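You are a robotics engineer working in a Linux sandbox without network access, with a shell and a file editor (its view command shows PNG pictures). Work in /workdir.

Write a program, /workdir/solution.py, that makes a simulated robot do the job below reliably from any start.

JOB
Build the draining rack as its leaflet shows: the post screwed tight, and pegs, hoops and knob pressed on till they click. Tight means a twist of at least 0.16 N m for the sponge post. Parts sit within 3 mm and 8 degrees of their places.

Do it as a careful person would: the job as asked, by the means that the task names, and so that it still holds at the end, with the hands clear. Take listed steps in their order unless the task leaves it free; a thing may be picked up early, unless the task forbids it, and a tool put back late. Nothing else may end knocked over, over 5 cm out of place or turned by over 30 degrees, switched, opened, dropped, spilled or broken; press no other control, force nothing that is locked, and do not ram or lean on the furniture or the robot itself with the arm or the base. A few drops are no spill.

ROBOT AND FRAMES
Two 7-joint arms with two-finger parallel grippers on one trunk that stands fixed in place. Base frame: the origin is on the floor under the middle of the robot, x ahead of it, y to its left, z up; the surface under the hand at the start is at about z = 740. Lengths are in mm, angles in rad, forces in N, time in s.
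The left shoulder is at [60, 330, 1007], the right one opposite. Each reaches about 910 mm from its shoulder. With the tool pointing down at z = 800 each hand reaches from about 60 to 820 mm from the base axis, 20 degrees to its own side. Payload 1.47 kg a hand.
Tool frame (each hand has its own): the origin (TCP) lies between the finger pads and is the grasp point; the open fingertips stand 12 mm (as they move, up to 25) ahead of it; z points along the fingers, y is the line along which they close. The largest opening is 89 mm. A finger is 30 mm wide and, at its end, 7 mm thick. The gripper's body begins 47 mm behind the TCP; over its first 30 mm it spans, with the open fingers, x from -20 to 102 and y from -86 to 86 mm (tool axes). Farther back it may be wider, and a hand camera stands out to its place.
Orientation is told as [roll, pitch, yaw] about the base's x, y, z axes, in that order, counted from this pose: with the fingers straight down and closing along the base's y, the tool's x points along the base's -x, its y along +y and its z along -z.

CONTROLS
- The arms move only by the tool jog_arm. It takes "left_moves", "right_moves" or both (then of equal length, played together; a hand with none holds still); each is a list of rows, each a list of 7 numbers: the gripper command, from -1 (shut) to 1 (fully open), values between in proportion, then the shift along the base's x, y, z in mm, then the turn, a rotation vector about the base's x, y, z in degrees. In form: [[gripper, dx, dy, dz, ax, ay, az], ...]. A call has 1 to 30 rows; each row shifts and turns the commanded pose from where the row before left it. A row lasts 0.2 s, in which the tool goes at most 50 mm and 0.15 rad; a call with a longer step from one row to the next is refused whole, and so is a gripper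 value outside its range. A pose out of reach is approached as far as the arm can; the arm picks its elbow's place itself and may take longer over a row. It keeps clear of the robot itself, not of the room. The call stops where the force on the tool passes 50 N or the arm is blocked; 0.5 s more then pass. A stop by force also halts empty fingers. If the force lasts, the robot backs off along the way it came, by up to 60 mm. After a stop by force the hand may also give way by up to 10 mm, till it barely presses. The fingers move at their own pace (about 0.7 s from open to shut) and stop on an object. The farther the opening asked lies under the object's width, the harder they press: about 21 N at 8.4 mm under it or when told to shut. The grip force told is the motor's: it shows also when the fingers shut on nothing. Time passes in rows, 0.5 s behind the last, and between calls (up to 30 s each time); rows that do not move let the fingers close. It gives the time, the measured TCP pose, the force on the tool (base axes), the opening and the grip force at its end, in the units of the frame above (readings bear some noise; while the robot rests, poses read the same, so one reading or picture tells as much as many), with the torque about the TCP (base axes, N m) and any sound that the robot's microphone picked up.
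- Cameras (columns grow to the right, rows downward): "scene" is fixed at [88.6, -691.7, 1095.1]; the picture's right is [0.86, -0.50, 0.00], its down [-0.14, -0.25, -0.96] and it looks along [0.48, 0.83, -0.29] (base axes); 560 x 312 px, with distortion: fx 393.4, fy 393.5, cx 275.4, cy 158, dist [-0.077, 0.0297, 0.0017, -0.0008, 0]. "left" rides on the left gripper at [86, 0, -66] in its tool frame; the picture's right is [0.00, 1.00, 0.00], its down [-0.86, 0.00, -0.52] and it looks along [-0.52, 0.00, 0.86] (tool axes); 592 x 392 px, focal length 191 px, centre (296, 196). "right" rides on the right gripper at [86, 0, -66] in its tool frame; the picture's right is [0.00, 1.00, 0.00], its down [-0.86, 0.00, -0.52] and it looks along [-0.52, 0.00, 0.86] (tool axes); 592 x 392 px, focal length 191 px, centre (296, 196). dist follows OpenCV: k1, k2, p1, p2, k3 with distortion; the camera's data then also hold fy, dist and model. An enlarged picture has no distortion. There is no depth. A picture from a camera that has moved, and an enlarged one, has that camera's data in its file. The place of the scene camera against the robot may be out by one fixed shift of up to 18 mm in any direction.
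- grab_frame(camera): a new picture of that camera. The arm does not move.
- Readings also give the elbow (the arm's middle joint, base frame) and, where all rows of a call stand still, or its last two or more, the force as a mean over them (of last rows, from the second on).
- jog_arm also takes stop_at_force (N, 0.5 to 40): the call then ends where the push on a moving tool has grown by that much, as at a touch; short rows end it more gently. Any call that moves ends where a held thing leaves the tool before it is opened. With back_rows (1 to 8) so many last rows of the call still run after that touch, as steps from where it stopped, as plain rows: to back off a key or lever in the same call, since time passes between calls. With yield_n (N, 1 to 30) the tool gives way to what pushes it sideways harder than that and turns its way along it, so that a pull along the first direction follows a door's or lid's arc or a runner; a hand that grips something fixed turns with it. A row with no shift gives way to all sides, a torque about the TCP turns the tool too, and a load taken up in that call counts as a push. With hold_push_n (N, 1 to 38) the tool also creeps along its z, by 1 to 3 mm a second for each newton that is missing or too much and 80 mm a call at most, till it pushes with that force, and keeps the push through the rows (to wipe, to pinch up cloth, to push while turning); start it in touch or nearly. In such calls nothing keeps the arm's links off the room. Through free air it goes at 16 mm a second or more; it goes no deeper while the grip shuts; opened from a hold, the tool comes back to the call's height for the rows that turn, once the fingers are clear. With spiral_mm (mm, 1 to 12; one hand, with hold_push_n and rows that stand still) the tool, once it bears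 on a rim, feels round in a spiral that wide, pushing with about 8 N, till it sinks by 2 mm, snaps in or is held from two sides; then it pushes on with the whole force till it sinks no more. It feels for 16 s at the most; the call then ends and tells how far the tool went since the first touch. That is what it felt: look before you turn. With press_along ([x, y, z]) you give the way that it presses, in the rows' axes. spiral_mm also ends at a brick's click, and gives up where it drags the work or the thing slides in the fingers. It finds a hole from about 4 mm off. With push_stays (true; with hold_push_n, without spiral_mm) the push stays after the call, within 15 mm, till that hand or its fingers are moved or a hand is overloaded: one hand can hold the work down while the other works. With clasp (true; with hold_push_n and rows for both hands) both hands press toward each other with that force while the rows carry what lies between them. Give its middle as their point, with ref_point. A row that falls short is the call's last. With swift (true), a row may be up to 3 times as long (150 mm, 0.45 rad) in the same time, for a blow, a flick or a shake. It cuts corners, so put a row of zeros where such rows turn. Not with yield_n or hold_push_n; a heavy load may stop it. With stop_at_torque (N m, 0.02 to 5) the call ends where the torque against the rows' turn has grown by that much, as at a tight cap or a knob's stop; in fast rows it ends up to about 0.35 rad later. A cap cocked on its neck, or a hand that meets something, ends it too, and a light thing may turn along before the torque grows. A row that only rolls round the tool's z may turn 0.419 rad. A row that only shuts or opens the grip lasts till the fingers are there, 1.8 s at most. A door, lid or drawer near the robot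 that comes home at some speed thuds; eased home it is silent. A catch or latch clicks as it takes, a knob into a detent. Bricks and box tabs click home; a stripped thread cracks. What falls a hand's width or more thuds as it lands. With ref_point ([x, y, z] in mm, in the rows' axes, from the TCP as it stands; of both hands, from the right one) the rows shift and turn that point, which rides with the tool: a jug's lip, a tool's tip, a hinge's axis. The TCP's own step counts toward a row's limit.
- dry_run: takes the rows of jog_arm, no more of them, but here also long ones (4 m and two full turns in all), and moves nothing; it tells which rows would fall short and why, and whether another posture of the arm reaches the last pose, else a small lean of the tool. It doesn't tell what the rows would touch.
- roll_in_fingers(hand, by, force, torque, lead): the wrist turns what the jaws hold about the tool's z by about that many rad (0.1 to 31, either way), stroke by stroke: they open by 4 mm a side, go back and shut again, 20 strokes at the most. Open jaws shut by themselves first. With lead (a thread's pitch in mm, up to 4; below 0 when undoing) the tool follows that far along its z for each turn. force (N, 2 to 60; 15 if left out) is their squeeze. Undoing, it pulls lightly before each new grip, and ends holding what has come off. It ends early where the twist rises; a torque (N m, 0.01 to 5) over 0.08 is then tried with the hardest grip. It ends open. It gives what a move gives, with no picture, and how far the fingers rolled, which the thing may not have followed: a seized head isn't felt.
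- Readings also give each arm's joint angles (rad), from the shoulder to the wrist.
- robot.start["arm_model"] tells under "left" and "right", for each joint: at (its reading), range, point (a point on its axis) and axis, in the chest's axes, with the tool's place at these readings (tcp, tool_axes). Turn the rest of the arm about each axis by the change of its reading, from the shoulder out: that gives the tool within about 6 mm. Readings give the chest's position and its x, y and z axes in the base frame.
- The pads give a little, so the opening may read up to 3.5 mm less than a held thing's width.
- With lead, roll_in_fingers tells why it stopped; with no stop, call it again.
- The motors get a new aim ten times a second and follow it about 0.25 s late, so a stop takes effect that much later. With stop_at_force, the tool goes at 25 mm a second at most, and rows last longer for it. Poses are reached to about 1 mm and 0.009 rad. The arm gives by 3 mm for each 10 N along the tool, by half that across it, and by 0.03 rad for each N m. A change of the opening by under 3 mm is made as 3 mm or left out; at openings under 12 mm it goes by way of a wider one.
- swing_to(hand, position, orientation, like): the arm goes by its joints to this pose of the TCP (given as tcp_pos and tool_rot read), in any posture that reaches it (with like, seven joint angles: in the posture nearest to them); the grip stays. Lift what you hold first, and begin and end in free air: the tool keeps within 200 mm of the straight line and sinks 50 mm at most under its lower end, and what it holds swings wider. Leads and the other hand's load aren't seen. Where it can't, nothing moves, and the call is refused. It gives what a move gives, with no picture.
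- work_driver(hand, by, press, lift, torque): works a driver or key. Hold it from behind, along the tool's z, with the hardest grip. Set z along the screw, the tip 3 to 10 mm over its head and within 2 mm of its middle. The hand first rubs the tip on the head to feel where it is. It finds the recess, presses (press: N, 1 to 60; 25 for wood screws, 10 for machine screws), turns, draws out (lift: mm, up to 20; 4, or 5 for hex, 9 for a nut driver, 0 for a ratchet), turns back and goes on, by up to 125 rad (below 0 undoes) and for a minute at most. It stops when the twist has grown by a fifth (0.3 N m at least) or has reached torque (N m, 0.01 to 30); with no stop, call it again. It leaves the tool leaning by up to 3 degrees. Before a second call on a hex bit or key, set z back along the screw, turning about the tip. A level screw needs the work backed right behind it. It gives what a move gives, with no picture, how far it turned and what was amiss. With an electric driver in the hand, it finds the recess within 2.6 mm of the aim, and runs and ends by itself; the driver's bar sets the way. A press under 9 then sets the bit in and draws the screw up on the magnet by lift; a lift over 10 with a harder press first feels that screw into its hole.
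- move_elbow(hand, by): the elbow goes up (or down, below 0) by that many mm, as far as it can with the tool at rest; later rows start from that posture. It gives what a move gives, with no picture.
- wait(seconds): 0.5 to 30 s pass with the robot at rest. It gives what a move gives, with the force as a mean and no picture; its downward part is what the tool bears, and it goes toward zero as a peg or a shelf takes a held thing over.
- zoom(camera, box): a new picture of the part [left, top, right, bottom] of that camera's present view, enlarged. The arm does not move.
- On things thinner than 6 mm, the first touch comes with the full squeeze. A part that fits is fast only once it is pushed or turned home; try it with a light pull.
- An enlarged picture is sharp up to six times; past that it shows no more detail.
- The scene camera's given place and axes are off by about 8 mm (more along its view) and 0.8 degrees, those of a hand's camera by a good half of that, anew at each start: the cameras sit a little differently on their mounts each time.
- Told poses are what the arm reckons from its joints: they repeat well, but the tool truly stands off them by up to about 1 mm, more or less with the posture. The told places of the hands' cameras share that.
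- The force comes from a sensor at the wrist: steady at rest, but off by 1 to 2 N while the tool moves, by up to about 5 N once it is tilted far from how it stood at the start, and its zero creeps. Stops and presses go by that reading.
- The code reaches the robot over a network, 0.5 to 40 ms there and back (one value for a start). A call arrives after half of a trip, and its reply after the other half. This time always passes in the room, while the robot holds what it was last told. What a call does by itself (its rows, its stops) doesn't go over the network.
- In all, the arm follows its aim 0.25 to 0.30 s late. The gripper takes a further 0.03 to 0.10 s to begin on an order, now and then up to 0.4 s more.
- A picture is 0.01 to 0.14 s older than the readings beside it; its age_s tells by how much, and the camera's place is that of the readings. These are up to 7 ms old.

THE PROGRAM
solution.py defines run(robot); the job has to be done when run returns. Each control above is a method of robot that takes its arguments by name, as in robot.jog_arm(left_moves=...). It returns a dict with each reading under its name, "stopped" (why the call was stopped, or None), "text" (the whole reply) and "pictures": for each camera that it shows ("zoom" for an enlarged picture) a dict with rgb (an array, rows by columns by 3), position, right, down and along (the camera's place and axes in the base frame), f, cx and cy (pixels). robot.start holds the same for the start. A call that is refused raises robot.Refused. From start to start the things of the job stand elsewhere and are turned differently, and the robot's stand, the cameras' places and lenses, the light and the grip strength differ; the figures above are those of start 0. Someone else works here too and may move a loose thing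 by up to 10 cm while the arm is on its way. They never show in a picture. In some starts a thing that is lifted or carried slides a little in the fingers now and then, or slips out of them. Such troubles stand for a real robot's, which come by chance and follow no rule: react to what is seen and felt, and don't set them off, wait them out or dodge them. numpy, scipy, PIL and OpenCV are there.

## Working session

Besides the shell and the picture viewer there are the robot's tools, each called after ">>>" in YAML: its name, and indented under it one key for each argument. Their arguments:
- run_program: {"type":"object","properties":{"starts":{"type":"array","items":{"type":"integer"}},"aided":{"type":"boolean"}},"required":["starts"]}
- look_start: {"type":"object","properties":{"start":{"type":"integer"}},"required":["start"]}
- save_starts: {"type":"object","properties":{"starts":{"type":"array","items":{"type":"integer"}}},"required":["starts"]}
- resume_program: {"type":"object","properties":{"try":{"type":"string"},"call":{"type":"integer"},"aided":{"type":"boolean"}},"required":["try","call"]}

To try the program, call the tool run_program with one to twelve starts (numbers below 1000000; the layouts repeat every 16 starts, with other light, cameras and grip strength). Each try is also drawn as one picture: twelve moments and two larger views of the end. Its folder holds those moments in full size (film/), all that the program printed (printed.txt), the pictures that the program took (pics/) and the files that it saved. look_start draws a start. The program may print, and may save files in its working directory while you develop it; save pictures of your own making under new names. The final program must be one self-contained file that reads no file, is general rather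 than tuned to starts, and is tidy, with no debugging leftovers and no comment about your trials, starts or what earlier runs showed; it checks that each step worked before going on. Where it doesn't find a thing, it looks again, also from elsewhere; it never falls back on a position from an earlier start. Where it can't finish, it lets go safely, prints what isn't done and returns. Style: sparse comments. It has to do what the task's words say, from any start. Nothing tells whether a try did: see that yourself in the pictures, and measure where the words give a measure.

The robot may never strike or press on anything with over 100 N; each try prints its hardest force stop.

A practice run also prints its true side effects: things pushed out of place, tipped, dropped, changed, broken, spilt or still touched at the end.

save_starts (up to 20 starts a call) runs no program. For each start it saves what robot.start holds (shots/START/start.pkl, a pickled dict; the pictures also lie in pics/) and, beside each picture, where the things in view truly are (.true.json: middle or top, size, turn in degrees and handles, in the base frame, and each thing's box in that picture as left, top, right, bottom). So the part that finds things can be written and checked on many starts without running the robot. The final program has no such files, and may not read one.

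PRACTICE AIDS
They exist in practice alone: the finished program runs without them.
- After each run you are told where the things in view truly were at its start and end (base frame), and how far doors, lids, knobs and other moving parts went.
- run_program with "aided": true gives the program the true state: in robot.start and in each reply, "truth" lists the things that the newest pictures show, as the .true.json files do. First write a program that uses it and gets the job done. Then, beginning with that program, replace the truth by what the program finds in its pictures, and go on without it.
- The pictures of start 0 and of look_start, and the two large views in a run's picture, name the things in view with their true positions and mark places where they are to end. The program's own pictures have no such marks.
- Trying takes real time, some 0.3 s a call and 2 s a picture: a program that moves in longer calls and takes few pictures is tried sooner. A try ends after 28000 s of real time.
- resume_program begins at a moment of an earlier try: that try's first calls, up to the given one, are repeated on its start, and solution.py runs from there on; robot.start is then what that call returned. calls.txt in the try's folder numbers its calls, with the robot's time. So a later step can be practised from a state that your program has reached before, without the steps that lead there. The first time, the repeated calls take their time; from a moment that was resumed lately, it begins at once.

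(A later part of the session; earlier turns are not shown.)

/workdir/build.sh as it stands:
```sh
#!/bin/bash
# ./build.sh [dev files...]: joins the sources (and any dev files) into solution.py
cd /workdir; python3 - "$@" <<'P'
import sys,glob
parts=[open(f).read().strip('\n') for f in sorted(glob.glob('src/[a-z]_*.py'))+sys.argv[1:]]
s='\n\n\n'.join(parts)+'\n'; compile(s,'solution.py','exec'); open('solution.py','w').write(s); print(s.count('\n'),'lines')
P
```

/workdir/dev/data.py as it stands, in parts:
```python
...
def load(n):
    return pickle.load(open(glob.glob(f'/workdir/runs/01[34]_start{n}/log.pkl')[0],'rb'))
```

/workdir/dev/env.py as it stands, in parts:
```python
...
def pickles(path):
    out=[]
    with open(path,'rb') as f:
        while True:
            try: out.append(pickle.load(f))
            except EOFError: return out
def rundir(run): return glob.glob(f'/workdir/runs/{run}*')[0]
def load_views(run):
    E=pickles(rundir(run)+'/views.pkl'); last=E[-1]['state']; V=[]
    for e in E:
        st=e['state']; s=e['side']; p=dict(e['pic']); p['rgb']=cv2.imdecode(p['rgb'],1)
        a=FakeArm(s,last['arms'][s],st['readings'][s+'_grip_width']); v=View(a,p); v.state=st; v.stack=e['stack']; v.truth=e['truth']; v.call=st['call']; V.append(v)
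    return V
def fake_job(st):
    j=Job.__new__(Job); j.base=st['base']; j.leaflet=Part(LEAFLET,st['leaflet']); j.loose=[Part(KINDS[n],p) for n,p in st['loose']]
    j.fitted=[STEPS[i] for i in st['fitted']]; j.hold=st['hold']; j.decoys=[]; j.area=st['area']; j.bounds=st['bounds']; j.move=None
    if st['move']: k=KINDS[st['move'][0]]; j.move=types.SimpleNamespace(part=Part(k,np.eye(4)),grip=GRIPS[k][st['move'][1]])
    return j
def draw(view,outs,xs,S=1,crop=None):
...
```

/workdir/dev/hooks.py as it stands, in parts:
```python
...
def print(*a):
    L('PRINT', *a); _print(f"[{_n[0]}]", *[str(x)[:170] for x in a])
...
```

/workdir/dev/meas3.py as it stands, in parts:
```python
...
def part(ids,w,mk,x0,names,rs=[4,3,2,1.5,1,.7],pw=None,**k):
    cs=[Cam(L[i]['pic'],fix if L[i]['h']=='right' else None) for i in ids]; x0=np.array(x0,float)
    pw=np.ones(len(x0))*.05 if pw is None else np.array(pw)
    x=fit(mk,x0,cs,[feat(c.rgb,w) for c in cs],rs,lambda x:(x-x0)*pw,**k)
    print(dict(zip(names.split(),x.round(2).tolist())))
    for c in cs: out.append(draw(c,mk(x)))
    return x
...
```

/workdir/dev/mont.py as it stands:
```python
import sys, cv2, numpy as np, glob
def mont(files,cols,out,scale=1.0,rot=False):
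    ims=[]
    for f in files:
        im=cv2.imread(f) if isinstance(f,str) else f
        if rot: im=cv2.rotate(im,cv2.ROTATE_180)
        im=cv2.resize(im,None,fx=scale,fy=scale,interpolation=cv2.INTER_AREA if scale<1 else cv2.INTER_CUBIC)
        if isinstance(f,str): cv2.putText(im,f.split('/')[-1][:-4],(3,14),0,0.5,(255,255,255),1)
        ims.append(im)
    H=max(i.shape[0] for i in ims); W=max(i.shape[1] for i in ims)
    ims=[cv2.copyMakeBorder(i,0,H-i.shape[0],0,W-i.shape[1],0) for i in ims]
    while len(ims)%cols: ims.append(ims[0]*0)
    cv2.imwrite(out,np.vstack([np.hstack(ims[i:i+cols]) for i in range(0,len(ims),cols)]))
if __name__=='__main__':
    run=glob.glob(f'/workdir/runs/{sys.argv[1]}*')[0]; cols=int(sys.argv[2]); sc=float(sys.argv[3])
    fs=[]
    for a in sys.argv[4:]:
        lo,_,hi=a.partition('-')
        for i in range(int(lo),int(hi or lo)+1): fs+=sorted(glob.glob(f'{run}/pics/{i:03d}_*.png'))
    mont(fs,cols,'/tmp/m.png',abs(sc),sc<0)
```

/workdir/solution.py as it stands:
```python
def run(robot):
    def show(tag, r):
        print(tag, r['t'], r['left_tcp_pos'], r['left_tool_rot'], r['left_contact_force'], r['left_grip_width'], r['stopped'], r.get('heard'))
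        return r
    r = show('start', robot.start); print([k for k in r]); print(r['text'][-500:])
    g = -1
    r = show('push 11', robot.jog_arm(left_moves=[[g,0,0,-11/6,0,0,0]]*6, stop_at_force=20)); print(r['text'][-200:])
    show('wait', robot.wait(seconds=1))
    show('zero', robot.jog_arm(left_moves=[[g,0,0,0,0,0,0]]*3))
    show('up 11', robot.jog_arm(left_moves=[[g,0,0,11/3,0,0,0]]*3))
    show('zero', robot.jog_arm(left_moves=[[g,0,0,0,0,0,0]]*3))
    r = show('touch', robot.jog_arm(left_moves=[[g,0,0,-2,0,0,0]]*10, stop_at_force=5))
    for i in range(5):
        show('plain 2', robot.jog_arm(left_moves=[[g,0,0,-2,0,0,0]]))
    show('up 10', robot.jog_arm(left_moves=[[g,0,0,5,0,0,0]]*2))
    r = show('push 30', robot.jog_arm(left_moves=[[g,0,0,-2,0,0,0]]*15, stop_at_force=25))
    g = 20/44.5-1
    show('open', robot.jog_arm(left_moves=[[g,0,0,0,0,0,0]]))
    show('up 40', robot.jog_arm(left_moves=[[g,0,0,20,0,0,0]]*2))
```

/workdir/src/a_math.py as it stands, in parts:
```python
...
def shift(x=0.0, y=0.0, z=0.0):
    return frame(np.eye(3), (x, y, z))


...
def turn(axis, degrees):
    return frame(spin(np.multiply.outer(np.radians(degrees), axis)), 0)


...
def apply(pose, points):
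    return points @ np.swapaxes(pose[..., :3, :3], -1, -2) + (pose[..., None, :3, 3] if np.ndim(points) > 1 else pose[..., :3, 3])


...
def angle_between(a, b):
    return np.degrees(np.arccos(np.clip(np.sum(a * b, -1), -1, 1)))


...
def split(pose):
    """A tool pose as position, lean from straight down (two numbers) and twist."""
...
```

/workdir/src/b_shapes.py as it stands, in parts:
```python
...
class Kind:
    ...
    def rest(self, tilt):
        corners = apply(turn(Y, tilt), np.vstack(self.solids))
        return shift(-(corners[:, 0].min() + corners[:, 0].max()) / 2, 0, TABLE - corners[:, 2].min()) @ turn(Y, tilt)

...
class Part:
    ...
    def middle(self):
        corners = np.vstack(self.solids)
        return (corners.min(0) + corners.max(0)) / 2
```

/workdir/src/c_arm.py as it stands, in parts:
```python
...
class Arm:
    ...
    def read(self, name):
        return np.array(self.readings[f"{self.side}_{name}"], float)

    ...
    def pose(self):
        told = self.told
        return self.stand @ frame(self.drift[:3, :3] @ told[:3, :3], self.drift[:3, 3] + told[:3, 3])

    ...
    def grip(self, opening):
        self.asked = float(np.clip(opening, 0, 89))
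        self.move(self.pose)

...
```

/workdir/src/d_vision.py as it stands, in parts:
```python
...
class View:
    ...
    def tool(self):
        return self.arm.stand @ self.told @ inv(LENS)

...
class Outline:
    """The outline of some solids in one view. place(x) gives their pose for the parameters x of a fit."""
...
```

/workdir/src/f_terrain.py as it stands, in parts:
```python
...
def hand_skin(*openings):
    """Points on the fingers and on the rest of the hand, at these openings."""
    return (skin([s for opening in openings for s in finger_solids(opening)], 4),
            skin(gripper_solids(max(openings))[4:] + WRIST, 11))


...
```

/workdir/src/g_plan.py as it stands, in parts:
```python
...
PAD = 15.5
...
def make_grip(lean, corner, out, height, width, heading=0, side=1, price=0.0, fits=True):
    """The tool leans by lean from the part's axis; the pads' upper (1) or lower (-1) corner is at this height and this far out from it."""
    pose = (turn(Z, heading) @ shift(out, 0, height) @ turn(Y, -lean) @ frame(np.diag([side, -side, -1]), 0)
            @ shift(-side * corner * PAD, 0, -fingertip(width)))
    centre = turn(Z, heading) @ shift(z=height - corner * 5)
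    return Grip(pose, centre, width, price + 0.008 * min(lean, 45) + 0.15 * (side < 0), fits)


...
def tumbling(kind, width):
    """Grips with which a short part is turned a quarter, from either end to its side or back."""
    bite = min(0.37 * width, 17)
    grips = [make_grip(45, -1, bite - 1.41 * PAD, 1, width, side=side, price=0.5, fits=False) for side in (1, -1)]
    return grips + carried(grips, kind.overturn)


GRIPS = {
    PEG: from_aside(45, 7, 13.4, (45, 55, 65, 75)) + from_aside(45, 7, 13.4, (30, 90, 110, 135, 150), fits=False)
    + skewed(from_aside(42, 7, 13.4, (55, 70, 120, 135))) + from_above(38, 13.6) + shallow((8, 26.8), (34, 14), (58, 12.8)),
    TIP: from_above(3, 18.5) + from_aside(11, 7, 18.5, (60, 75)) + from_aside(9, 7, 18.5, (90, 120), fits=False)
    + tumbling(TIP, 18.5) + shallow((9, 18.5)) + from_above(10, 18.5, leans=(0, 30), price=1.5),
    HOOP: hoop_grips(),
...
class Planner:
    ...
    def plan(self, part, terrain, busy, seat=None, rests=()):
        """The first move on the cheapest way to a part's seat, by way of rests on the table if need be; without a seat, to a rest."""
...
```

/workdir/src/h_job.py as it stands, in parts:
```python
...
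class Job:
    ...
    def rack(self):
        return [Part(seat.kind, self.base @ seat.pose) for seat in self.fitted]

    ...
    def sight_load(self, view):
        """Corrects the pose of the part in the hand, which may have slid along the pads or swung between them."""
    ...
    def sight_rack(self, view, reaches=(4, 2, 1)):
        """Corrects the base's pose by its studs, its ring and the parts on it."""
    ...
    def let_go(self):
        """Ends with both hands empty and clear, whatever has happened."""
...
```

```bash
cd /workdir && python3 - <<'P'
def sub(f,a,b):
    s=open(f).read(); assert a in s,(f,a); open(f,'w').write(s.replace(a,b,1))
sub('src/g_plan.py','''    bite = min(0.37 * width, 17)
    grips = [make_grip(45, -1, bite - 1.41 * PAD, 1, width, side=side, price=0.5, fits=False) for side in (1, -1)]''','''    grips = [make_grip(45, -1, min(width / 2 - 22.2, -3), 0.3, width, side=side, price=0.5, fits=False) for side in (1, -1)]''')
P
cat >> dev/env.py <<'P'
def real_job(S):
    j=fake_job(S); j.clutter=cv2.imdecode(S['clutter'],0); j.arms=[]; rd=dict(S['readings'])
    for side in('left','right'):
        a=Arm.__new__(Arm); a.side=side; a.readings=rd; a.outward=1 if side=='left' else -1
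        a.zero,a.limits,a.pivots,a.axes,a.tool,_=S['model'][side]; a.__dict__.update(S['arms'][side]); j.arms.append(a)
    j.planner=Planner(j.arms); j.busy=None; return j
P
cat > /tmp/t.py <<'P'
exec(open('/workdir/dev/env.py').read())
j=real_job(pickles(rundir('015_start17')+'/states.pkl')[0])
for i in (4,13,14,15):
    seat=STEPS[i]; j.fitted=STEPS[:i]
    for tilt in seat.kind.tilts:
        out=[]; t=time.time()
        for yaw in (0,90,200):
            p=Part(seat.kind,shift(470,-60)@turn(Z,yaw)@seat.kind.rest(tilt)); j.loose=[p]
            m=j.plan(p,seat,True); out.append('%.1f%s'%(m.cost,'F' if m.final else ''))
        print(seat.kind.name,tilt,out,len(GRIPS[seat.kind]),'%.1fs'%((time.time()-t)/len(out)))
for k,w in((TIP,18.5),(HANGER,46.8),(KNOB,21)):
  for g in tumbling(k,w):
    f,b=hand_skin(g.width,g.gap); print(k.name,[round(apply(k.rest(t)@turn(Z,h)@g.pose,f)[:,2].min()-740,1) for t in(0,90,180) for h in (0,180)])
P
python3 /tmp/t.py
```

```text
peg tip 0 ['3.3F', '3.3F', '3.3F'] 28 1.3s
peg tip 90 ['6.3F', '6.2F', '6.3F'] 28 1.1s
peg tip 180 ['inf', 'inf', 'inf'] 28 1.1s
sponge dish 0 ['3.3F', '3.3F', '3.3F'] 14 0.9s
sponge dish 90 ['7.3', '3.9F', '3.6F'] 14 0.7s
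sponge dish 180 ['9.9', '9.9', '9.9'] 14 0.7s
brush hanger 0 ['2.4F', '2.3F', '2.3F'] 24 0.7s
brush hanger 90 ['7.2', '4.0F', '5.7'] 24 0.6s
brush hanger 180 ['inf', 'inf', 'inf'] 24 0.6s
knob 0 ['2.7F', '2.7F', '2.7F'] 15 0.7s
knob 90 ['inf', 'inf', 'inf'] 15 0.5s
knob 180 ['inf', 'inf', 'inf'] 15 0.6s
peg tip [np.float64(1.9), np.float64(1.9), np.float64(2.0), np.float64(-30.7), np.float64(-28.8), np.float64(-28.8)]
peg tip [np.float64(1.9), np.float64(1.9), np.float64(2.0), np.float64(-30.7), np.float64(-28.8), np.float64(-28.8)]
peg tip [np.float64(-28.8), np.float64(-28.8), np.float64(-30.7), np.float64(2.0), np.float64(1.9), np.float64(1.9)]
peg tip [np.float64(-28.8), np.float64(-28.8), np.float64(-30.7), np.float64(2.0), np.float64(1.9), np.float64(1.9)]
brush hanger [np.float64(1.9), np.float64(1.9), np.float64(6.1), np.float64(-8.1), np.float64(-36.4), np.float64(-36.4)]
brush hanger [np.float64(1.9), np.float64(1.9), np.float64(6.1), np.float64(-8.1), np.float64(-36.4), np.float64(-36.4)]
brush hanger [np.float64(-36.4), np.float64(-36.4), np.float64(-8.1), np.float64(6.1), np.float64(1.9), np.float64(1.9)]
brush hanger [np.float64(-36.4), np.float64(-36.4), np.float64(-8.1), np.float64(6.1), np.float64(1.9), np.float64(1.9)]
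knob [np.float64(1.9), np.float64(1.9), np.float64(1.9), np.float64(-28.4), np.float64(-29.5), np.float64(-29.5)]
knob [np.float64(1.9), np.float64(1.9), np.float64(1.9), np.float64(-28.4), np.float64(-29.5), np.float64(-29.5)]
knob [np.float64(-29.5), np.float64(-29.5), np.float64(-28.4), np.float64(1.9), np.float64(1.9), np.float64(1.9)]
knob [np.float64(-29.5), np.float64(-29.5), np.float64(-28.4), np.float64(1.9), np.float64(1.9), np.float64(1.9)]
```

```bash
cd /workdir && python3 - <<'P'
def sub(f,a,b):
    s=open(f).read(); assert a in s,(f,a); open(f,'w').write(s.replace(a,b,1))
sub('src/g_plan.py','''    grips = [make_grip(45, -1, min(width / 2 - 22.2, -3), 0.3, width, side=side, price=0.5, fits=False) for side in (1, -1)]''','''    grips = [make_grip(lean, -1, min(width / 2 - 0.3 - 2 * PAD * np.cos(np.radians(lean)), -3), 0.3, width, side=side, price=0.5, fits=False)
             for lean, side in ((54, 1), (36, -1))]''')
P
python3 /tmp/t.py | head -12
```

```text
peg tip 0 ['3.3F', '3.3F', '3.3F'] 28 1.3s
peg tip 90 ['6.3F', '6.2F', '6.3F'] 28 1.1s
peg tip 180 ['9.9', '9.9', '9.9'] 28 1.1s
sponge dish 0 ['3.3F', '3.3F', '3.3F'] 14 0.9s
sponge dish 90 ['7.1', '3.9F', '3.6F'] 14 0.7s
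sponge dish 180 ['7.2', '7.2', '7.2'] 14 0.7s
brush hanger 0 ['2.4F', '2.3F', '2.3F'] 24 0.7s
brush hanger 90 ['7.0', '4.0F', '5.7'] 24 0.6s
brush hanger 180 ['7.1', '7.2', '7.2'] 24 0.6s
knob 0 ['2.7F', '2.7F', '2.7F'] 15 0.7s
knob 90 ['9.9', '6.4', '6.4'] 15 0.6s
knob 180 ['10.0', '10.0', '10.0'] 15 0.6s
```

```bash
cd /workdir && cat > dev/hooks.py <<'P'


# ---- dev hooks
import pickle as _pk, time as _time, traceback as _tb, sys as _sys
np.set_printoptions(precision=1, suppress=True, linewidth=200)
_log = open('log.txt', 'w'); _n = [0]; _J = [None]; _print = print
def L(*a):
    _print(f"[{_n[0]} {_J[0].arms[0].readings['t']:.0f}]", *a, file=_log, flush=True)
def print(*a):
    L('PRINT', *a); _print(f"[{_n[0]}]", *[str(x)[:110] for x in a])
def _wrap(cls, name, before=None, after=None):
    f = getattr(cls, name)
    def g(self, *a, **k):
        if before: before(self, *a, **k)
        r = f(self, *a, **k)
        if after: after(self, r, *a, **k)
        return r
    setattr(cls, name, g)
def _state(j):
    return dict(base=j.base, leaflet=j.leaflet and j.leaflet.pose, loose=[(p.kind.name, p.pose) for p in j.loose], astray=[p.astray for p in j.loose],
                fitted=[STEPS.index(s) for s in j.fitted], fast=[STEPS.index(s) for s in j.fast], lost=j.lost and (j.lost.kind.name, j.lost.pose),
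                hold=j.hold, area=j.area, bounds=j.bounds, busy=j.busy and j.busy.side,
                move=j.move and (j.move.part.kind.name, GRIPS[j.move.part.kind].index(j.move.grip)), call=_n[0],
                arms={a.side: dict(stand=a.stand, mount=a.mount, drift=a.drift, white=a.white, asked=a.asked) for a in j.arms},
                readings={k: v for k, v in j.arms[0].readings.items() if k not in ('pictures', 'text', 'truth', 'arm_model')})
def _called(arm, r, name, **k):
    _n[0] += 1
    if 'pictures' in r and name in ('zoom', 'grab_frame'):
        p = dict(list(r['pictures'].values())[0]); p['rgb'] = cv2.imencode('.png', p['rgb'])[1]
        f = _sys._getframe(); st = []
        while f: st.append(f.f_code.co_name); f = f.f_back
        with open('views.pkl', 'ab') as o: _pk.dump(dict(pic=p, side=arm.side, state=_state(_J[0]), stack=[s for s in st if s not in ('g', '_called', 'call', 'look')], truth=r.get('truth')), o)
    else:
        s = arm.side; opts = {a[:9]: b for a, b in k.items() if not a.endswith('moves') and a != 'press_along'}
        if name != 'wait' and opts or r.get('stopped') or r.get('heard'):
            L('   ', s[0], len(k.get(s + '_moves', ())), *[f'{a}={b}' for a, b in opts.items()], arm.pose[:3, 3], 'F', arm.read('contact_force'), 'w', arm.opening, (r.get('stopped') or '')[:170].replace('the force on the tool changed by as much as was asked', 'TOUCH').replace('stopped in ', '').split('; the commanded')[0], r.get('heard') or '')
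_wrap(Arm, 'call', after=_called)
_wrap(Arm, 'twist', after=lambda a, r, p: L('    twist %.3f' % r, 'roll %.2f' % a.roll))
_wrap(Arm, 'grip', after=lambda a, r, w: L('    grip %.0f' % w, a.opening, a.read('finger_force'), a.pose[:3, 3], a.read('contact_force')))
_wrap(Job, '__init__', after=lambda j, r, robot: _J.__setitem__(0, j))
def _move(j, m, *a):
    g = m.grip
    L('MOVE', m.part.kind.name, m.part.middle, m.arm.side, 'lean %.0f%s skew %d' % (angle_between(g.pose[:3, 2], -Z), '+' if g.pose[2, 0] > -.01 else '-', g.skew), 'cost %.1f' % m.cost, 'final' if m.final else m.goal[:3, 3])
_wrap(Job, 'choose', after=_move)
def _dump(j, seat):
    with open('states.pkl', 'ab') as o: _pk.dump(dict(_state(j), step=STEPS.index(seat), clutter=cv2.imencode('.png', j.clutter)[1], model={a.side: (a.zero, a.limits, a.pivots, a.axes, a.tool, a.lens['f']) for a in j.arms}), o)
_seat = [None]
def _step(j, seat):
    _seat[0] = seat; L('STEP', STEPS.index(seat), seat.kind.name)
_wrap(Job, 'do', before=_step)
for _name in ('survey', 'search', 'find_rack', 'put_down', 'set_aside', 'insert', 'press', 'screw', 'tighten', 'draw_near'):
    _wrap(Job, _name, before=lambda j, *a, _name=_name, **k: L(' ' + _name))
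for _name in ('fill', 'search', 'sits'):
    _wrap(Job, _name, before=lambda j, *a: _dump(j, _seat[0]))
_wrap(Job, 'get_bearings', after=lambda j, r: L('stock', j.base[:2, 3], [(p.kind.name.split()[-1], *p.middle[:2].round().astype(int).tolist()) for p in j.loose]))
_wrap(Job, 'search', after=lambda j, r: print('found', j.found.kind.name, j.found.middle, j.found.pose[:3, 2] * 10, j.found.astray))
_wrap(Job, 'sits', after=lambda j, r, seat: r or print('NOT SITTING', seat.kind.name))
_cand = candidates
def candidates(*a):
    r = _cand(*a); L('  candidates', [('%.2f' % s, p.middle.round().tolist(), (p.pose[:3, 2] * 10).round().tolist(), int(p.astray)) for s, p in r[:4]]); return r
_fit = fit; _last = []
def fit(outlines, spread, reaches=(4, 2, 1)):
    x, q = _fit(outlines, spread, reaches); f = _sys._getframe(1); who = f.f_code.co_name
    if who == 'refine': who = f.f_back.f_code.co_name
    if who == 'attempt': _last.append(q)
    if who.startswith(('sight', 'sits')): L('  ', who, 'q %.2f' % q, 'n', sum(len(o.points) for o in outlines), np.where(np.array(spread) < .3, np.degrees(x), x)[np.array(spread) > 0])
    return x, q
_sl = Job.sight_load
def _sight_load(j, view):
    h = j.hold; _last.clear(); _sl(j, view); c = j.move.grip.centre; d = inv(h @ c) @ j.hold @ c
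    L('   sight_load q %.2f/%.2f' % (_last[0], max(_last)), d[:3, 3], np.degrees(Rotation.from_matrix(d[:3, :3]).as_rotvec()))
Job.sight_load = _sight_load
_run = run
def run(robot):
    t0 = _time.time()
    try: dev_run(robot) if 'dev_run' in globals() else _run(robot)
    except Exception: _print(_tb.format_exc()[-600:]); L(_tb.format_exc())
    _print('wall %.0f sim %.0f' % (_time.time() - t0, _J[0].arms[0].readings['t']))
P
cat > dev/mkres.py <<'P'
"""mkres.py RUN CALL [last step]: writes dev/res.py, which goes on from the state saved at that call"""
import sys,glob,pickle,base64,zlib
run=glob.glob(f'/workdir/runs/{sys.argv[1]}*')[0]; S=[]
with open(run+'/states.pkl','rb') as f:
    while True:
        try: S.append(pickle.load(f))
        except EOFError: break
s=[s for s in S if s['call']<=int(sys.argv[2])][-1]; last=int(sys.argv[3]) if len(sys.argv)>3 else 17
print(run.split('/')[-1],'call',s['call'],'step',s['step'])
open('/workdir/dev/res.py','w').write(f'''
def dev_run(robot):
    import base64, zlib
    S = _pk.loads(zlib.decompress(base64.b64decode({base64.b64encode(zlib.compress(pickle.dumps(s)))!r})))
    class R:
        Refused = robot.Refused
        def __getattr__(s, n): return getattr(robot, n)
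    r = R(); r.start = dict(robot.start); K = {{k.name: k for k in KIT}}
    r.start['pictures'] = {{side: dict(rgb=np.zeros((392, 592, 3)), f=S['model'][side][5]) for side in ('left', 'right')}}
    j = Job(r); _n[0] = S['call']
    for a in j.arms:
        a.zero, a.limits, a.pivots, a.axes, a.tool, _ = S['model'][a.side]; a.__dict__.update(S['arms'][a.side])
        if S['busy'] == a.side: j.busy = a
    j.base, j.leaflet, j.area, j.bounds, j.clutter = S['base'], Part(LEAFLET, S['leaflet']), S['area'], S['bounds'], cv2.imdecode(S['clutter'], 0)
    j.loose = [Part(K[n], p, a) for (n, p), a in zip(S['loose'], S['astray'])]
    j.fitted, j.fast = [STEPS[i] for i in S['fitted']], [STEPS[i] for i in S['fast']]
    j.lost = S['lost'] and Part(K[S['lost'][0]], S['lost'][1])
    try:
        for seat in STEPS[S['step']:{last}+1]: j.do(seat)
    except Trouble as t: print('Stopped', t)
    j.let_go()
''')
P
./build.sh dev/hooks.py
```

```text
1678 lines
```

>>> run_program:
  starts: [16,17,18,20]
  aided: true

```text
start 16: the program ran to its end; ended at 274 s after 146 calls; force stops 0; side effects: none; picture: runs/018_start16/film.png
truly, at the start (base frame, mm): draining rack base middle [637.0, 6.0, 752.0], turned -92.0 degrees; peg tip middle [421.0, 197.0, 750.0], turned 54.0 degrees; peg tip middle [519.0, 69.0, 750.0], turned -105.0 degrees; peg tip middle [498.0, 203.0, 750.0], turned -26.0 degrees; peg tip middle [523.0, 363.0, 750.0], turned -176.0 degrees; cutlery beaker middle [660.0, -231.0, 780.0], turned -94.0 degrees; cutlery divider middle [514.0, -248.0, 788.0], turned -19.0 degrees; sponge dish middle [572.0, -330.0, 747.0], turned 80.0 degrees; brush hanger middle [501.0, -29.0, 747.0], turned -171.0 degrees; plate hoop middle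 [552.0, 277.0, 779.0], turned -119.0 degrees; plate hoop middle [675.0, 321.0, 779.0], turned -112.0 degrees; plate hoop middle [674.0, 258.0, 779.0], turned -106.0 degrees; plate hoop middle [632.0, 200.0, 779.0], turned -84.0 degrees; cup peg middle [833.0, 269.0, 750.0], turned 43.0 degrees; cup peg middle [427.0, 68.0, 750.0], turned -108.0 degrees; cup peg middle [412.0, 286.0, 750.0], turned -177.0 degrees
truly, at the end (base frame, mm): draining rack base middle [637.0, 6.0, 752.0], turned -92.0 degrees; peg tip middle [421.0, 197.0, 750.0], turned 54.0 degrees; peg tip middle [519.0, 69.0, 750.0], turned -105.0 degrees; peg tip middle [498.0, 203.0, 750.0], turned -26.0 degrees; peg tip middle [523.0, 363.0, 750.0], turned -176.0 degrees; cutlery beaker middle [660.0, -231.0, 780.0], turned -94.0 degrees; cutlery divider middle [514.0, -248.0, 788.0], turned -19.0 degrees; sponge dish middle [572.0, -330.0, 747.0], turned 80.0 degrees; brush hanger middle [501.0, -29.0, 747.0], turned -171.0 degrees; plate hoop middle [552.0, 277.0, 779.0], turned -119.0 degrees; plate hoop middle [675.0, 321.0, 779.0], turned -112.0 degrees; plate hoop middle [674.0, 258.0, 779.0], turned -106.0 degrees; plate hoop middle [632.0, 200.0, 779.0], turned -84.0 degrees; cup peg middle [738.0, 28.0, 750.0], turned 92.0 degrees; cup peg middle [693.0, 73.0, 794.0], turned -150.0 degrees; cup peg middle [699.0, 119.0, 794.0], turned -157.0 degrees
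[106] cup peg: the cup peg has slipped out of the fingers
[118] found cup peg [833.  262.9 754.4] [-5.2  8.4 -1.3] False
[133] cup peg: the cup peg has slipped out of the fingers
[145] found cup peg [734.7  27.1 754.4] [ 0.8  9.9 -1.3] False
[146] cup peg: no cup peg is within reach
[146] cup peg: no cup peg is within reach
[146] cup peg: no cup peg is within reach
[146] cup peg: no cup peg is within reach
[146] Stopped: the cup peg could not be fitted. Not done: cup peg, peg tip, peg tip, peg tip, peg tip, plate hoop, plate hoop, plate hoop, plate hoop, sponge post, spon
wall 504 sim 274

start 17: the program ran to its end; ended at 162 s after 79 calls; force stops 0; side effects: dr peg3 is still touched; picture: runs/018_start17/film.png
truly, at the start (base frame, mm): draining rack base middle [637.0, -20.0, 752.0], turned -91.0 degrees; peg tip middle [451.0, 313.0, 750.0], turned -16.0 degrees; peg tip middle [410.0, 347.0, 750.0], turned 73.0 degrees; peg tip middle [512.0, 212.0, 750.0], turned -100.0 degrees; peg tip middle [561.0, 153.0, 750.0], turned -41.0 degrees; cutlery beaker middle [505.0, -222.0, 780.0], turned 59.0 degrees; cutlery divider middle [734.0, -273.0, 788.0], turned 74.0 degrees; sponge dish middle [406.0, -268.0, 747.0], turned 86.0 degrees; brush hanger middle [440.0, 36.0, 747.0], turned 83.0 degrees; plate hoop middle [587.0, 361.0, 779.0], turned -104.0 degrees; plate hoop middle [662.0, 282.0, 779.0], turned -84.0 degrees; plate hoop middle [643.0, 232.0, 779.0], turned -91.0 degrees; plate hoop middle [674.0, 162.0, 779.0], turned -104.0 degrees; cup peg middle [768.0, 284.0, 750.0], turned -68.0 degrees; cup peg middle [463.0, 196.0, 750.0], turned -139.0 degrees; cup peg middle [381.0, 250.0, 750.0], turned -141.0 degrees
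truly, at the end (base frame, mm): draining rack base middle [637.0, -20.0, 752.0], turned -91.0 degrees; peg tip middle [451.0, 313.0, 750.0], turned -16.0 degrees; peg tip middle [410.0, 347.0, 750.0], turned 73.0 degrees; peg tip middle [512.0, 212.0, 750.0], turned -100.0 degrees; peg tip middle [561.0, 153.0, 750.0], turned -41.0 degrees; cutlery beaker middle [505.0, -222.0, 780.0], turned 59.0 degrees; cutlery divider middle [734.0, -273.0, 788.0], turned 74.0 degrees; sponge dish middle [406.0, -268.0, 747.0], turned 86.0 degrees; brush hanger middle [440.0, 36.0, 747.0], turned 83.0 degrees; plate hoop middle [587.0, 361.0, 779.0], turned -104.0 degrees; plate hoop middle [662.0, 282.0, 779.0], turned -84.0 degrees; plate hoop middle [643.0, 232.0, 779.0], turned -91.0 degrees; plate hoop middle [674.0, 162.0, 779.0], turned -104.0 degrees; cup peg middle [768.0, 284.0, 750.0], turned -68.0 degrees; cup peg middle [693.0, 49.0, 794.0], turned -167.0 degrees; cup peg middle [696.0, 96.0, 793.0], turned -174.0 degrees
[60] cup peg: the left hand did not get through (it fell short)
[72] cup peg: the left hand did not get through (it fell short)
[73] cup peg: the left hand did not get through (it fell short)
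[74] cup peg: the left hand did not get through (it fell short)
[75] cup peg: the left hand did not get through (it fell short)
[76] cup peg: the left hand did not get through (it fell short)
[76] Stopped: the cup peg could not be fitted. Not done: cup peg, cup peg, peg tip, peg tip, peg tip, peg tip, plate hoop, plate hoop, plate hoop, plate hoop, sponge p
[77] While letting go: the left hand did not get through (it fell short)
[78] While letting go: the left hand did not get through (it fell short)
[79] While letting go: the left hand did not get through (it fell short)
wall 284 sim 162

start 18: the program ran to its end; ended at 463 s after 244 calls; force stops 0; side effects: none; picture: runs/018_start18/film.png
truly, at the start (base frame, mm): draining rack base middle [687.0, -112.0, 752.0], turned -87.0 degrees; peg tip middle [548.0, 149.0, 750.0], turned -41.0 degrees; peg tip middle [645.0, 131.0, 750.0], turned 73.0 degrees; peg tip middle [484.0, 94.0, 750.0], turned 40.0 degrees; peg tip middle [591.0, 191.0, 750.0], turned 1.0 degrees; cutlery beaker middle [686.0, -332.0, 780.0], turned -86.0 degrees; cutlery divider middle [819.0, -404.0, 788.0], turned 55.0 degrees; sponge dish middle [560.0, -329.0, 747.0], turned 162.0 degrees; brush hanger middle [473.0, -316.0, 747.0], turned 72.0 degrees; plate hoop middle [785.0, 256.0, 779.0], turned -78.0 degrees; plate hoop middle [689.0, 191.0, 779.0], turned -82.0 degrees; plate hoop middle [735.0, 131.0, 779.0], turned -80.0 degrees; plate hoop middle [647.0, 64.0, 779.0], turned -84.0 degrees; cup peg middle [449.0, 264.0, 750.0], turned 178.0 degrees; cup peg middle [526.0, 5.0, 750.0], turned 176.0 degrees; cup peg middle [534.0, -141.0, 750.0], turned -100.0 degrees
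truly, at the end (base frame, mm): draining rack base middle [687.0, -112.0, 752.0], turned -87.0 degrees; peg tip middle [707.0, 10.0, 762.0], turned 10.0 degrees; peg tip middle [645.0, 131.0, 750.0], turned 73.0 degrees; peg tip middle [699.0, 58.0, 749.0], turned -137.0 degrees; peg tip middle [737.0, 3.0, 833.0], turned -57.0 degrees; cutlery beaker middle [686.0, -332.0, 780.0], turned -86.0 degrees; cutlery divider middle [819.0, -404.0, 788.0], turned 55.0 degrees; sponge dish middle [560.0, -329.0, 747.0], turned 162.0 degrees; brush hanger middle [473.0, -316.0, 747.0], turned 72.0 degrees; plate hoop middle [785.0, 256.0, 779.0], turned -78.0 degrees; plate hoop middle [689.0, 191.0, 779.0], turned -82.0 degrees; plate hoop middle [735.0, 131.0, 779.0], turned -80.0 degrees; plate hoop middle [515.0, -113.0, 779.0], turned -90.0 degrees; cup peg middle [737.0, 5.0, 794.0], turned -128.0 degrees; cup peg middle [740.0, -40.0, 793.0], turned -147.0 degrees; cup peg middle [742.0, -85.0, 793.0], turned -87.0 degrees
[154] found peg tip [700.   56.2 749.4] [ 6.2 -7.9  0. ] False
[154] NOT SITTING peg tip
[185] found peg tip [738.3   2.2 829.5] [-0.  -0.5 10. ] True
[216] found peg tip [707.7   9.9 759. ] [-0.2  0.  10. ] True
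[216] NOT SITTING peg tip
[233] peg tip: the fingers did not shut on the peg tip
[242] peg tip: the fingers did not shut on the peg tip
[244] peg tip: no peg tip is within reach
[244] peg tip: no peg tip is within reach
[244] peg tip: no peg tip is within reach
[244] peg tip: no peg tip is within reach
[244] Stopped: the peg tip could not be fitted. Not done: peg tip, peg tip, peg tip, plate hoop, plate hoop, plate hoop, plate hoop, sponge post, sponge dish, brush han
wall 898 sim 463

start 20: the program ran to its end; ended at 248 s after 127 calls; force stops 0; side effects: none; picture: runs/018_start20/film.png
truly, at the start (base frame, mm): draining rack base middle [663.0, 52.0, 752.0], turned -91.0 degrees; peg tip middle [476.0, 333.0, 750.0], turned -84.0 degrees; peg tip middle [490.0, 295.0, 750.0], turned -85.0 degrees; peg tip middle [537.0, 182.0, 750.0], turned -70.0 degrees; peg tip middle [540.0, 126.0, 750.0], turned 163.0 degrees; cutlery beaker middle [587.0, -174.0, 780.0], turned -17.0 degrees; cutlery divider middle [824.0, -227.0, 788.0], turned 155.0 degrees; sponge dish middle [477.0, 35.0, 747.0], turned -127.0 degrees; brush hanger middle [500.0, -116.0, 747.0], turned 91.0 degrees; plate hoop middle [725.0, 369.0, 779.0], turned -94.0 degrees; plate hoop middle [703.0, 327.0, 779.0], turned -91.0 degrees; plate hoop middle [587.0, 229.0, 779.0], turned -84.0 degrees; plate hoop middle [709.0, 262.0, 779.0], turned -89.0 degrees; cup peg middle [565.0, 318.0, 750.0], turned -19.0 degrees; cup peg middle [548.0, 397.0, 750.0], turned 140.0 degrees; cup peg middle [453.0, 164.0, 750.0], turned -98.0 degrees
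truly, at the end (base frame, mm): draining rack base middle [663.0, 52.0, 752.0], turned -91.0 degrees; peg tip middle [476.0, 333.0, 750.0], turned -84.0 degrees; peg tip middle [490.0, 295.0, 750.0], turned -85.0 degrees; peg tip middle [537.0, 182.0, 750.0], turned -70.0 degrees; peg tip middle [764.0, 219.0, 749.0], turned -169.0 degrees; cutlery beaker middle [587.0, -174.0, 780.0], turned -17.0 degrees; cutlery divider middle [824.0, -227.0, 788.0], turned 155.0 degrees; sponge dish middle [477.0, 35.0, 747.0], turned -127.0 degrees; brush hanger middle [500.0, -116.0, 747.0], turned 91.0 degrees; plate hoop middle [725.0, 369.0, 779.0], turned -94.0 degrees; plate hoop middle [703.0, 327.0, 779.0], turned -91.0 degrees; plate hoop middle [587.0, 229.0, 779.0], turned -84.0 degrees; plate hoop middle [709.0, 262.0, 779.0], turned -89.0 degrees; cup peg middle [720.0, 121.0, 793.0], turned -149.0 degrees; cup peg middle [718.0, 30.0, 794.0], turned -159.0 degrees; cup peg middle [721.0, 167.0, 793.0], turned -156.0 degrees
[126] found peg tip [763.7 217.5 750.2] [ 0.8  1.9 -9.8] True
[126] NOT SITTING peg tip
[127] peg tip: no peg tip is within reach
[127] peg tip: no peg tip is within reach
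[127] peg tip: no peg tip is within reach
[127] peg tip: no peg tip is within reach
[127] peg tip: no peg tip is within reach
[127] peg tip: no peg tip is within reach
[127] Stopped: the peg tip could not be fitted. Not done: peg tip, peg tip, peg tip, peg tip, plate hoop, plate hoop, plate hoop, plate hoop, sponge post, sponge dish, 
wall 483 sim 248
```

```bash
cd /workdir && sed -n 2,140p runs/018_start16/log.txt | cut -c1-200
```

```text
[19 19] stock [636.    3.5] [('beaker', 660, -232), ('divider', 513, -249), ('hoop', 552, 276), ('hoop', 632, 200), ('hoop', 673, 258), ('hoop', 674, 322), ('peg', 423, 71), ('peg', 412, 287), ('peg',
[19 19] STEP 0 cup peg
[19 19] MOVE cup peg [411.6 287.1 754.4] right lean 65+ skew 0 cost 3.7 final
[21 34]    sight_part q 0.87 n 169 [0.2 0.8 0.6]
[23 37]     r 5 stop_at_f=7 [402.1 286.  770.3] F [ 0.1  0.2 -0.5] w 27.6  
[24 38]     grip 0 13.6 27.7 [402.1 286.  770.5] [ 0.  -0.1 -0.5]
[24 38]  insert
[26 45]     r 1 stop_at_f=7 [677.1 114.6 820.1] F [ 0.5 -0.6 -0.8] w 13.6  
[27 45]    sight_load q 0.89/0.89 [-0.  0. -0.] [-0.  -1.2 -0. ]
[27 45]    sight_rack q 0.83 n 60 [-0.5 -0.2 -0.2  0.1]
[30 48]     r 11 stop_at_f=5 [676.3 114.4 810.3] F [ 1.4 -0.7 -1. ] w 13.6 row 4 (right hand): TOUCH 
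[31 62]     r 10 hold_push=8 spiral_mm=4 [677.3 116.9 801.2] F [ 0.4 -1.7 -1.2] w 13.6 row 10 (right hand): it sank and bears again, or is held from two sides 
[32 65]     r 16 stop_at_f=24 [679.5 117.1 799.8] F [ 0.8 -2.4  0.9] w 14.0 row 12 (right hand): TOUCH 
[33 66]     grip 27 27.6 0.1 [676.9 117.6 798.9] [ 0.7 -0.6 -1.1]
[36 69]    sight_rack q 0.44 n 158 [ 0.8  0.6  0.  -0.1]
[36 69]    sits q 0.55 n 113 [0.5 0.  0.6]
[36 69]  press
[39 77]    sight_rack q 0.72 n 348 [-1.6 -0.6 -0.3  0.1]
[40 80]     l 2 stop_at_f=7 [696.8 120.6 864.6] F [0.  0.4 0.3] w 0.0  
[41 84]     l 26 stop_at_f=34 [702.1 116.9 859.7] F [-2.2  0.   2.3] w 0.0 row 20 (left hand): TOUCH 
[44 86]    sight_rack q 0.69 n 323 [-0.5  0.2 -0.4  0.1]
[44 86]    sits q 0.56 n 121 [-0.2 -0.5  0.4]
[44 86]  press
[46 88]    sight_rack q 0.81 n 346 [ 0.6 -0.6  0.3 -0. ]
[47 90]     l 2 stop_at_f=7 [696.1 121.  865. ] F [-0.4  0.1  0.6] w 0.0  
[48 95]     l 26 stop_at_f=34 [700.2 118.6 859.6] F [-1.4  0.4  2.3] w 0.0 row 19 (left hand): TOUCH 
[51 97]    sight_rack q 0.73 n 320 [ 0.7  0.2 -0.3  0. ]
[51 97]    sits q 0.55 n 120 [-0.2 -0.4  0.4]
[51 97]  press
[53 98]    sight_rack q 0.81 n 343 [-0.1  0.4  0.9  0. ]
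[54 99]     l 2 stop_at_f=7 [697.4 120.3 866. ] F [-0.5 -0.1 -0.1] w 0.0  
[55 104]     l 26 stop_at_f=34 [703.1 117.2 859.2] F [-1.3  0.1  2.4] w 0.0 row 21 (left hand): TOUCH snap
[58 106]    sight_rack q 0.69 n 325 [-1.  -0.1 -0.4 -0. ]
[58 106]    sits q 0.52 n 119 [-0.2 -0.5  0.3]
[58 106] STEP 1 cup peg
[58 106] MOVE cup peg [422.6  71.3 754.4] left lean 65+ skew 0 cost 3.5 final
[60 109]    sight_part q 0.79 n 174 [ 0.1 -0.6  0.6]
[62 112]     l 5 stop_at_f=7 [432.2  60.7 770.7] F [-0.3  0.3  1.1] w 26.8  
[63 113]     grip 0 13.6 27.9 [432.2  60.8 770.7] [-0.4  0.3  1. ]
[63 113]  insert
[65 118]     l 1 stop_at_f=7 [673.3  69.9 820.7] F [-3.8 -1.   2. ] w 13.6  
[66 118]    sight_load q 0.86/0.86 [-0.1  0.2 -0.4] [-0.1 -1.  -0. ]
[66 118]    sight_rack q 0.46 n 147 [-0.  -1.5 -0.1 -0.6]
[69 121]     l 11 stop_at_f=5 [673.4  69.9 808.3] F [-3.2 -1.3  3.7] w 13.6 row 6 (left hand): TOUCH 
[70 139]     l 10 hold_push=8 spiral_mm=4 [668.8  68.2 799.1] F [ 2.4 -2.1  7.8] w 13.6  snap
[71 140]     grip 27 27.6 0.0 [668.7  68.3 799. ] [-3.5 -1.1  2.6]
[74 142]    sight_rack q 0.59 n 219 [ 1.1  0.2 -0.2  0.2]
[74 142]    sits q 0.66 n 115 [ 0.3 -0.   0.3]
[74 142] STEP 2 cup peg
[74 142] MOVE cup peg [425.5 366.3 754.4] left lean 65+ skew 0 cost 3.3 final
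[76 147]    sight_part q 0.84 n 171 [-1.4  1.   0.1]
[78 150]     l 5 stop_at_f=7 [417.8 356.9 771.6] F [-1.2  0.2  2. ] w 27.6  
[79 151]     grip 0 13.6 27.7 [417.8 356.8 771.6] [-1.2  0.1  2. ]
[79 151]  insert
[81 157]     l 1 stop_at_f=7 [671.5  23.1 820.1] F [-3.7 -0.9  2.5] w 13.6  
[82 157]    sight_load q 0.87/0.87 [ 0.2  0.1 -0.2] [-0.1 -1.1 -0. ]
[82 157]    sight_rack q 0.32 n 317 [-0.9  0.  -0.5 -0.1]
[82 157]  find_rack
[88 162]    sight_rack q 0.66 n 208 [ 0.5  0.5 -0.   0.3]
[88 162]    sight_rack q 0.84 n 214 [-1.5  0.5  0.4  0. ]
[88 162]    sight_rack q 0.71 n 308 [ 0.7 -0.6  0.5 -0. ]
[90 166]     l 1 stop_at_f=7 [670.3  23.4 821.3] F [-3.4 -0.7  2.6] w 13.6  
[91 166]    sight_load q 0.85/0.85 [-0.1  0.1 -0.1] [-0.1 -0.1 -0. ]
[91 166]    sight_rack q 0.36 n 322 [-0.5 -0.6 -0.7 -0.4]
[94 170]     l 11 stop_at_f=5 [670.1  23.5 807.9] F [-3.4 -0.6  3.1] w 13.6 row 7 (left hand): TOUCH 
[95 187]     l 10 hold_push=8 spiral_mm=4 [671.7  21.9 800.8] F [-3.   5.  10.4] w 13.6  
[96 190]     l 16 stop_at_f=24 [671.6  22.4 792.2] F [-6.2  0.6  4.4] w 14.0 row 13 (left hand): TOUCH snap
[97 191]     grip 27 27.6 0.1 [672.6  21.6 792.2] [-3.6 -0.9  2.8]
[100 193]    sight_rack q 0.52 n 321 [-1.8  2.6  0.1  0.1]
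[100 193]    sits q 0.97 n 117 [0.1 0.1 0.6]
[100 193] STEP 3 cup peg
[100 193] MOVE cup peg [837.3 268.3 754.4] left lean 55- skew 22 cost 7.3 [480.3  76.3 755.5]
[102 199]    sight_part q 0.88 n 213 [-1.1 -1.6  0.1]
[104 202]     l 5 stop_at_f=7 [826.6 274.1 772.7] F [-1.2 -0.9 -0.6] w 37.6  
[105 203]     grip 0 14.0 28.1 [826.9 274.  774.9] [-1.2 -1.3  1.9]
[105 203]  put_down
[106 205]     l 26 [827.  274.2 997.1] F [-0.7 -1.  -1. ] w 0.0 row 8 (left hand): the held thing left the tool thud
[106 205] PRINT cup peg: the cup peg has slipped out of the fingers
[106 205]  search
[112 211]   candidates [('1.79', [834.0, 265.0, 749.0], [-5.0, 8.0, -1.0], 1), ('1.79', [832.0, 264.0, 754.0], [-5.0, 8.0, -1.0], 0), ('1.32', [841.0, 241.0, 773.0], [-4.0, 2.0, 9.0], 1), ('-0.17', [6
[118 216]   candidates [('1.89', [833.0, 263.0, 754.0], [-5.0, 8.0, -1.0], 0), ('1.84', [833.0, 263.0, 752.0], [-5.0, 8.0, -1.0], 1), ('1.34', [833.0, 260.0, 755.0], [-6.0, 8.0, 3.0], 1), ('1.16', [84
[118 216] PRINT found cup peg [833.  262.9 754.4] [-5.2  8.4 -1.3] False
[118 216] MOVE cup peg [833.  262.9 754.4] left lean 45- skew 0 cost 3.5 final
[120 221]    sight_part q 0.95 n 209 [-1.1  2.3 -0.3]
[122 224]     l 5 stop_at_f=7 [824.3 279.7 778.1] F [-2.1 -1.  -0.9] w 27.6  
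[123 226]     grip 0 12.8 27.8 [823.8 279.9 777.4] [-2.1 -1.5 -0.3]
[123 226]  insert
[125 232]     l 1 stop_at_f=7 [671.2 -34.7 820.3] F [-2.5 -0.2  2.2] w 12.8  
[126 232]    sight_load q 0.55/0.61 [ 1.6 -0.  -1.9] [-0.4 -2.5 -0. ]
[126 232]    sight_rack q 0.37 n 404 [ 1.9 -2.3  0.6  0.2]
[128 235]     l 1 stop_at_f=7 [668.8 -38.1 826.3] F [-2.3 -0.1  2. ] w 12.8  
[129 235]    sight_load q 0.80/0.80 [ 0.2 -0.1  0.6] [-0.3 -0.4 -0. ]
[129 235]    sight_rack q 0.38 n 421 [ 1.2 -0.6 -0.7  0.3]
[132 238]     l 11 stop_at_f=5 [668.5 -39.1 815.8] F [-2.4 -0.1  2.8] w 12.8 row 5 (left hand): TOUCH 
[133 242]     l 10 hold_push=8 spiral_mm=4 [668.4 -34.7 806.2] F [-1.8  0.   2.7] w 0.0 row 10 (left hand): the held thing left the tool 
[133 242] PRINT cup peg: the cup peg has slipped out of the fingers
[133 242]  search
[139 250]   candidates [('1.78', [735.0, 28.0, 754.0], [1.0, 10.0, -1.0], 0), ('1.75', [734.0, 27.0, 756.0], [1.0, 10.0, -2.0], 1), ('1.19', [735.0, -2.0, 777.0], [-0.0, 1.0, 10.0], 1)]
[145 257]   candidates [('1.85', [735.0, 27.0, 753.0], [1.0, 10.0, -2.0], 1), ('1.85', [735.0, 27.0, 754.0], [1.0, 10.0, -1.0], 0), ('1.30', [735.0, 26.0, 754.0], [1.0, 9.0, 4.0], 1), ('1.20', [735.0,
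[145 257] PRINT found cup peg [734.7  27.1 754.4] [ 0.8  9.9 -1.3] False
[146 274] PRINT cup peg: no cup peg is within reach
[146 274] PRINT cup peg: no cup peg is within reach
[146 274] PRINT cup peg: no cup peg is within reach
[146 274] PRINT cup peg: no cup peg is within reach
[146 274] PRINT Stopped: the cup peg could not be fitted. Not done: cup peg, peg tip, peg tip, peg tip, peg tip, plate hoop, plate hoop, plate hoop, plate hoop, sponge post, sponge dish, brush hanger,
```

```bash
cd /workdir && sed -i "s/j.fitted=\[STEPS\[i\] for i in st\['fitted'\]\]; j.hold=st\['hold'\]; j.decoys=\[\]/j.fitted=[STEPS[i] for i in st['fitted']]; j.hold=st['hold']; j.found=j.lost=None; j.fast=[]/" dev/env.py && cat >> dev/env.py <<'P'
def rack_overlay(v,j,S=2,crop=None):
    outs=[Outline(v,s,'white',lambda x:j.base) for s in(STUD_TOPS,RING_TOP)]+[Outline(v,p.kind.solids,p.kind.colour,lambda x,p=p:p.pose) for p in j.rack()]
    if j.hold is not None: outs.append(Outline(v,j.move.part.kind.solids,j.move.part.kind.colour,lambda x:v.tool@j.hold))
    return draw(v,outs,[None]*len(outs),S,crop)
P
cat > /tmp/t.py <<'P'
exec(open('/workdir/dev/env.py').read())
V=load_views('018_start16'); ims=[]
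for s in('left','right'): m=V[-1].state['arms'][s]; print(s,m['mount'][:3,3],np.degrees(Rotation.from_matrix(m['mount'][:3,:3]).as_rotvec()),m['stand'][:3,3])
for v in V:
    if v.call in(27,66,91,129):
        j=fake_job(v.state); j.sight_load(v); j.sight_rack(v); ims.append(rack_overlay(v,j,3)); print(v.call,v.f,v.pose[:3,3],j.base[:3,3])
mont(ims,2,'/tmp/m.png',.55)
P
python3 /tmp/t.py
```

```text
left [-5.48  2.29 -1.81] [ 0.49  0.73 -0.56] [-1.51  1.79  0.13]
right [ -0.3   -1.14 -11.19] [ 0.31  0.27 -0.07] [ 1.51 -1.79  0.03]
27 300.2 [648.97 107.34 936.24] [635.8    4.08 739.8 ]
66 274.2 [647.03  69.79 927.69] [634.56   5.42 739.48]
91 277.4 [644.72  23.48 927.81] [634.6    5.07 739.45]
129 234.5 [ 592.63 -116.28  819.11] [634.18   3.74 739.47]
```

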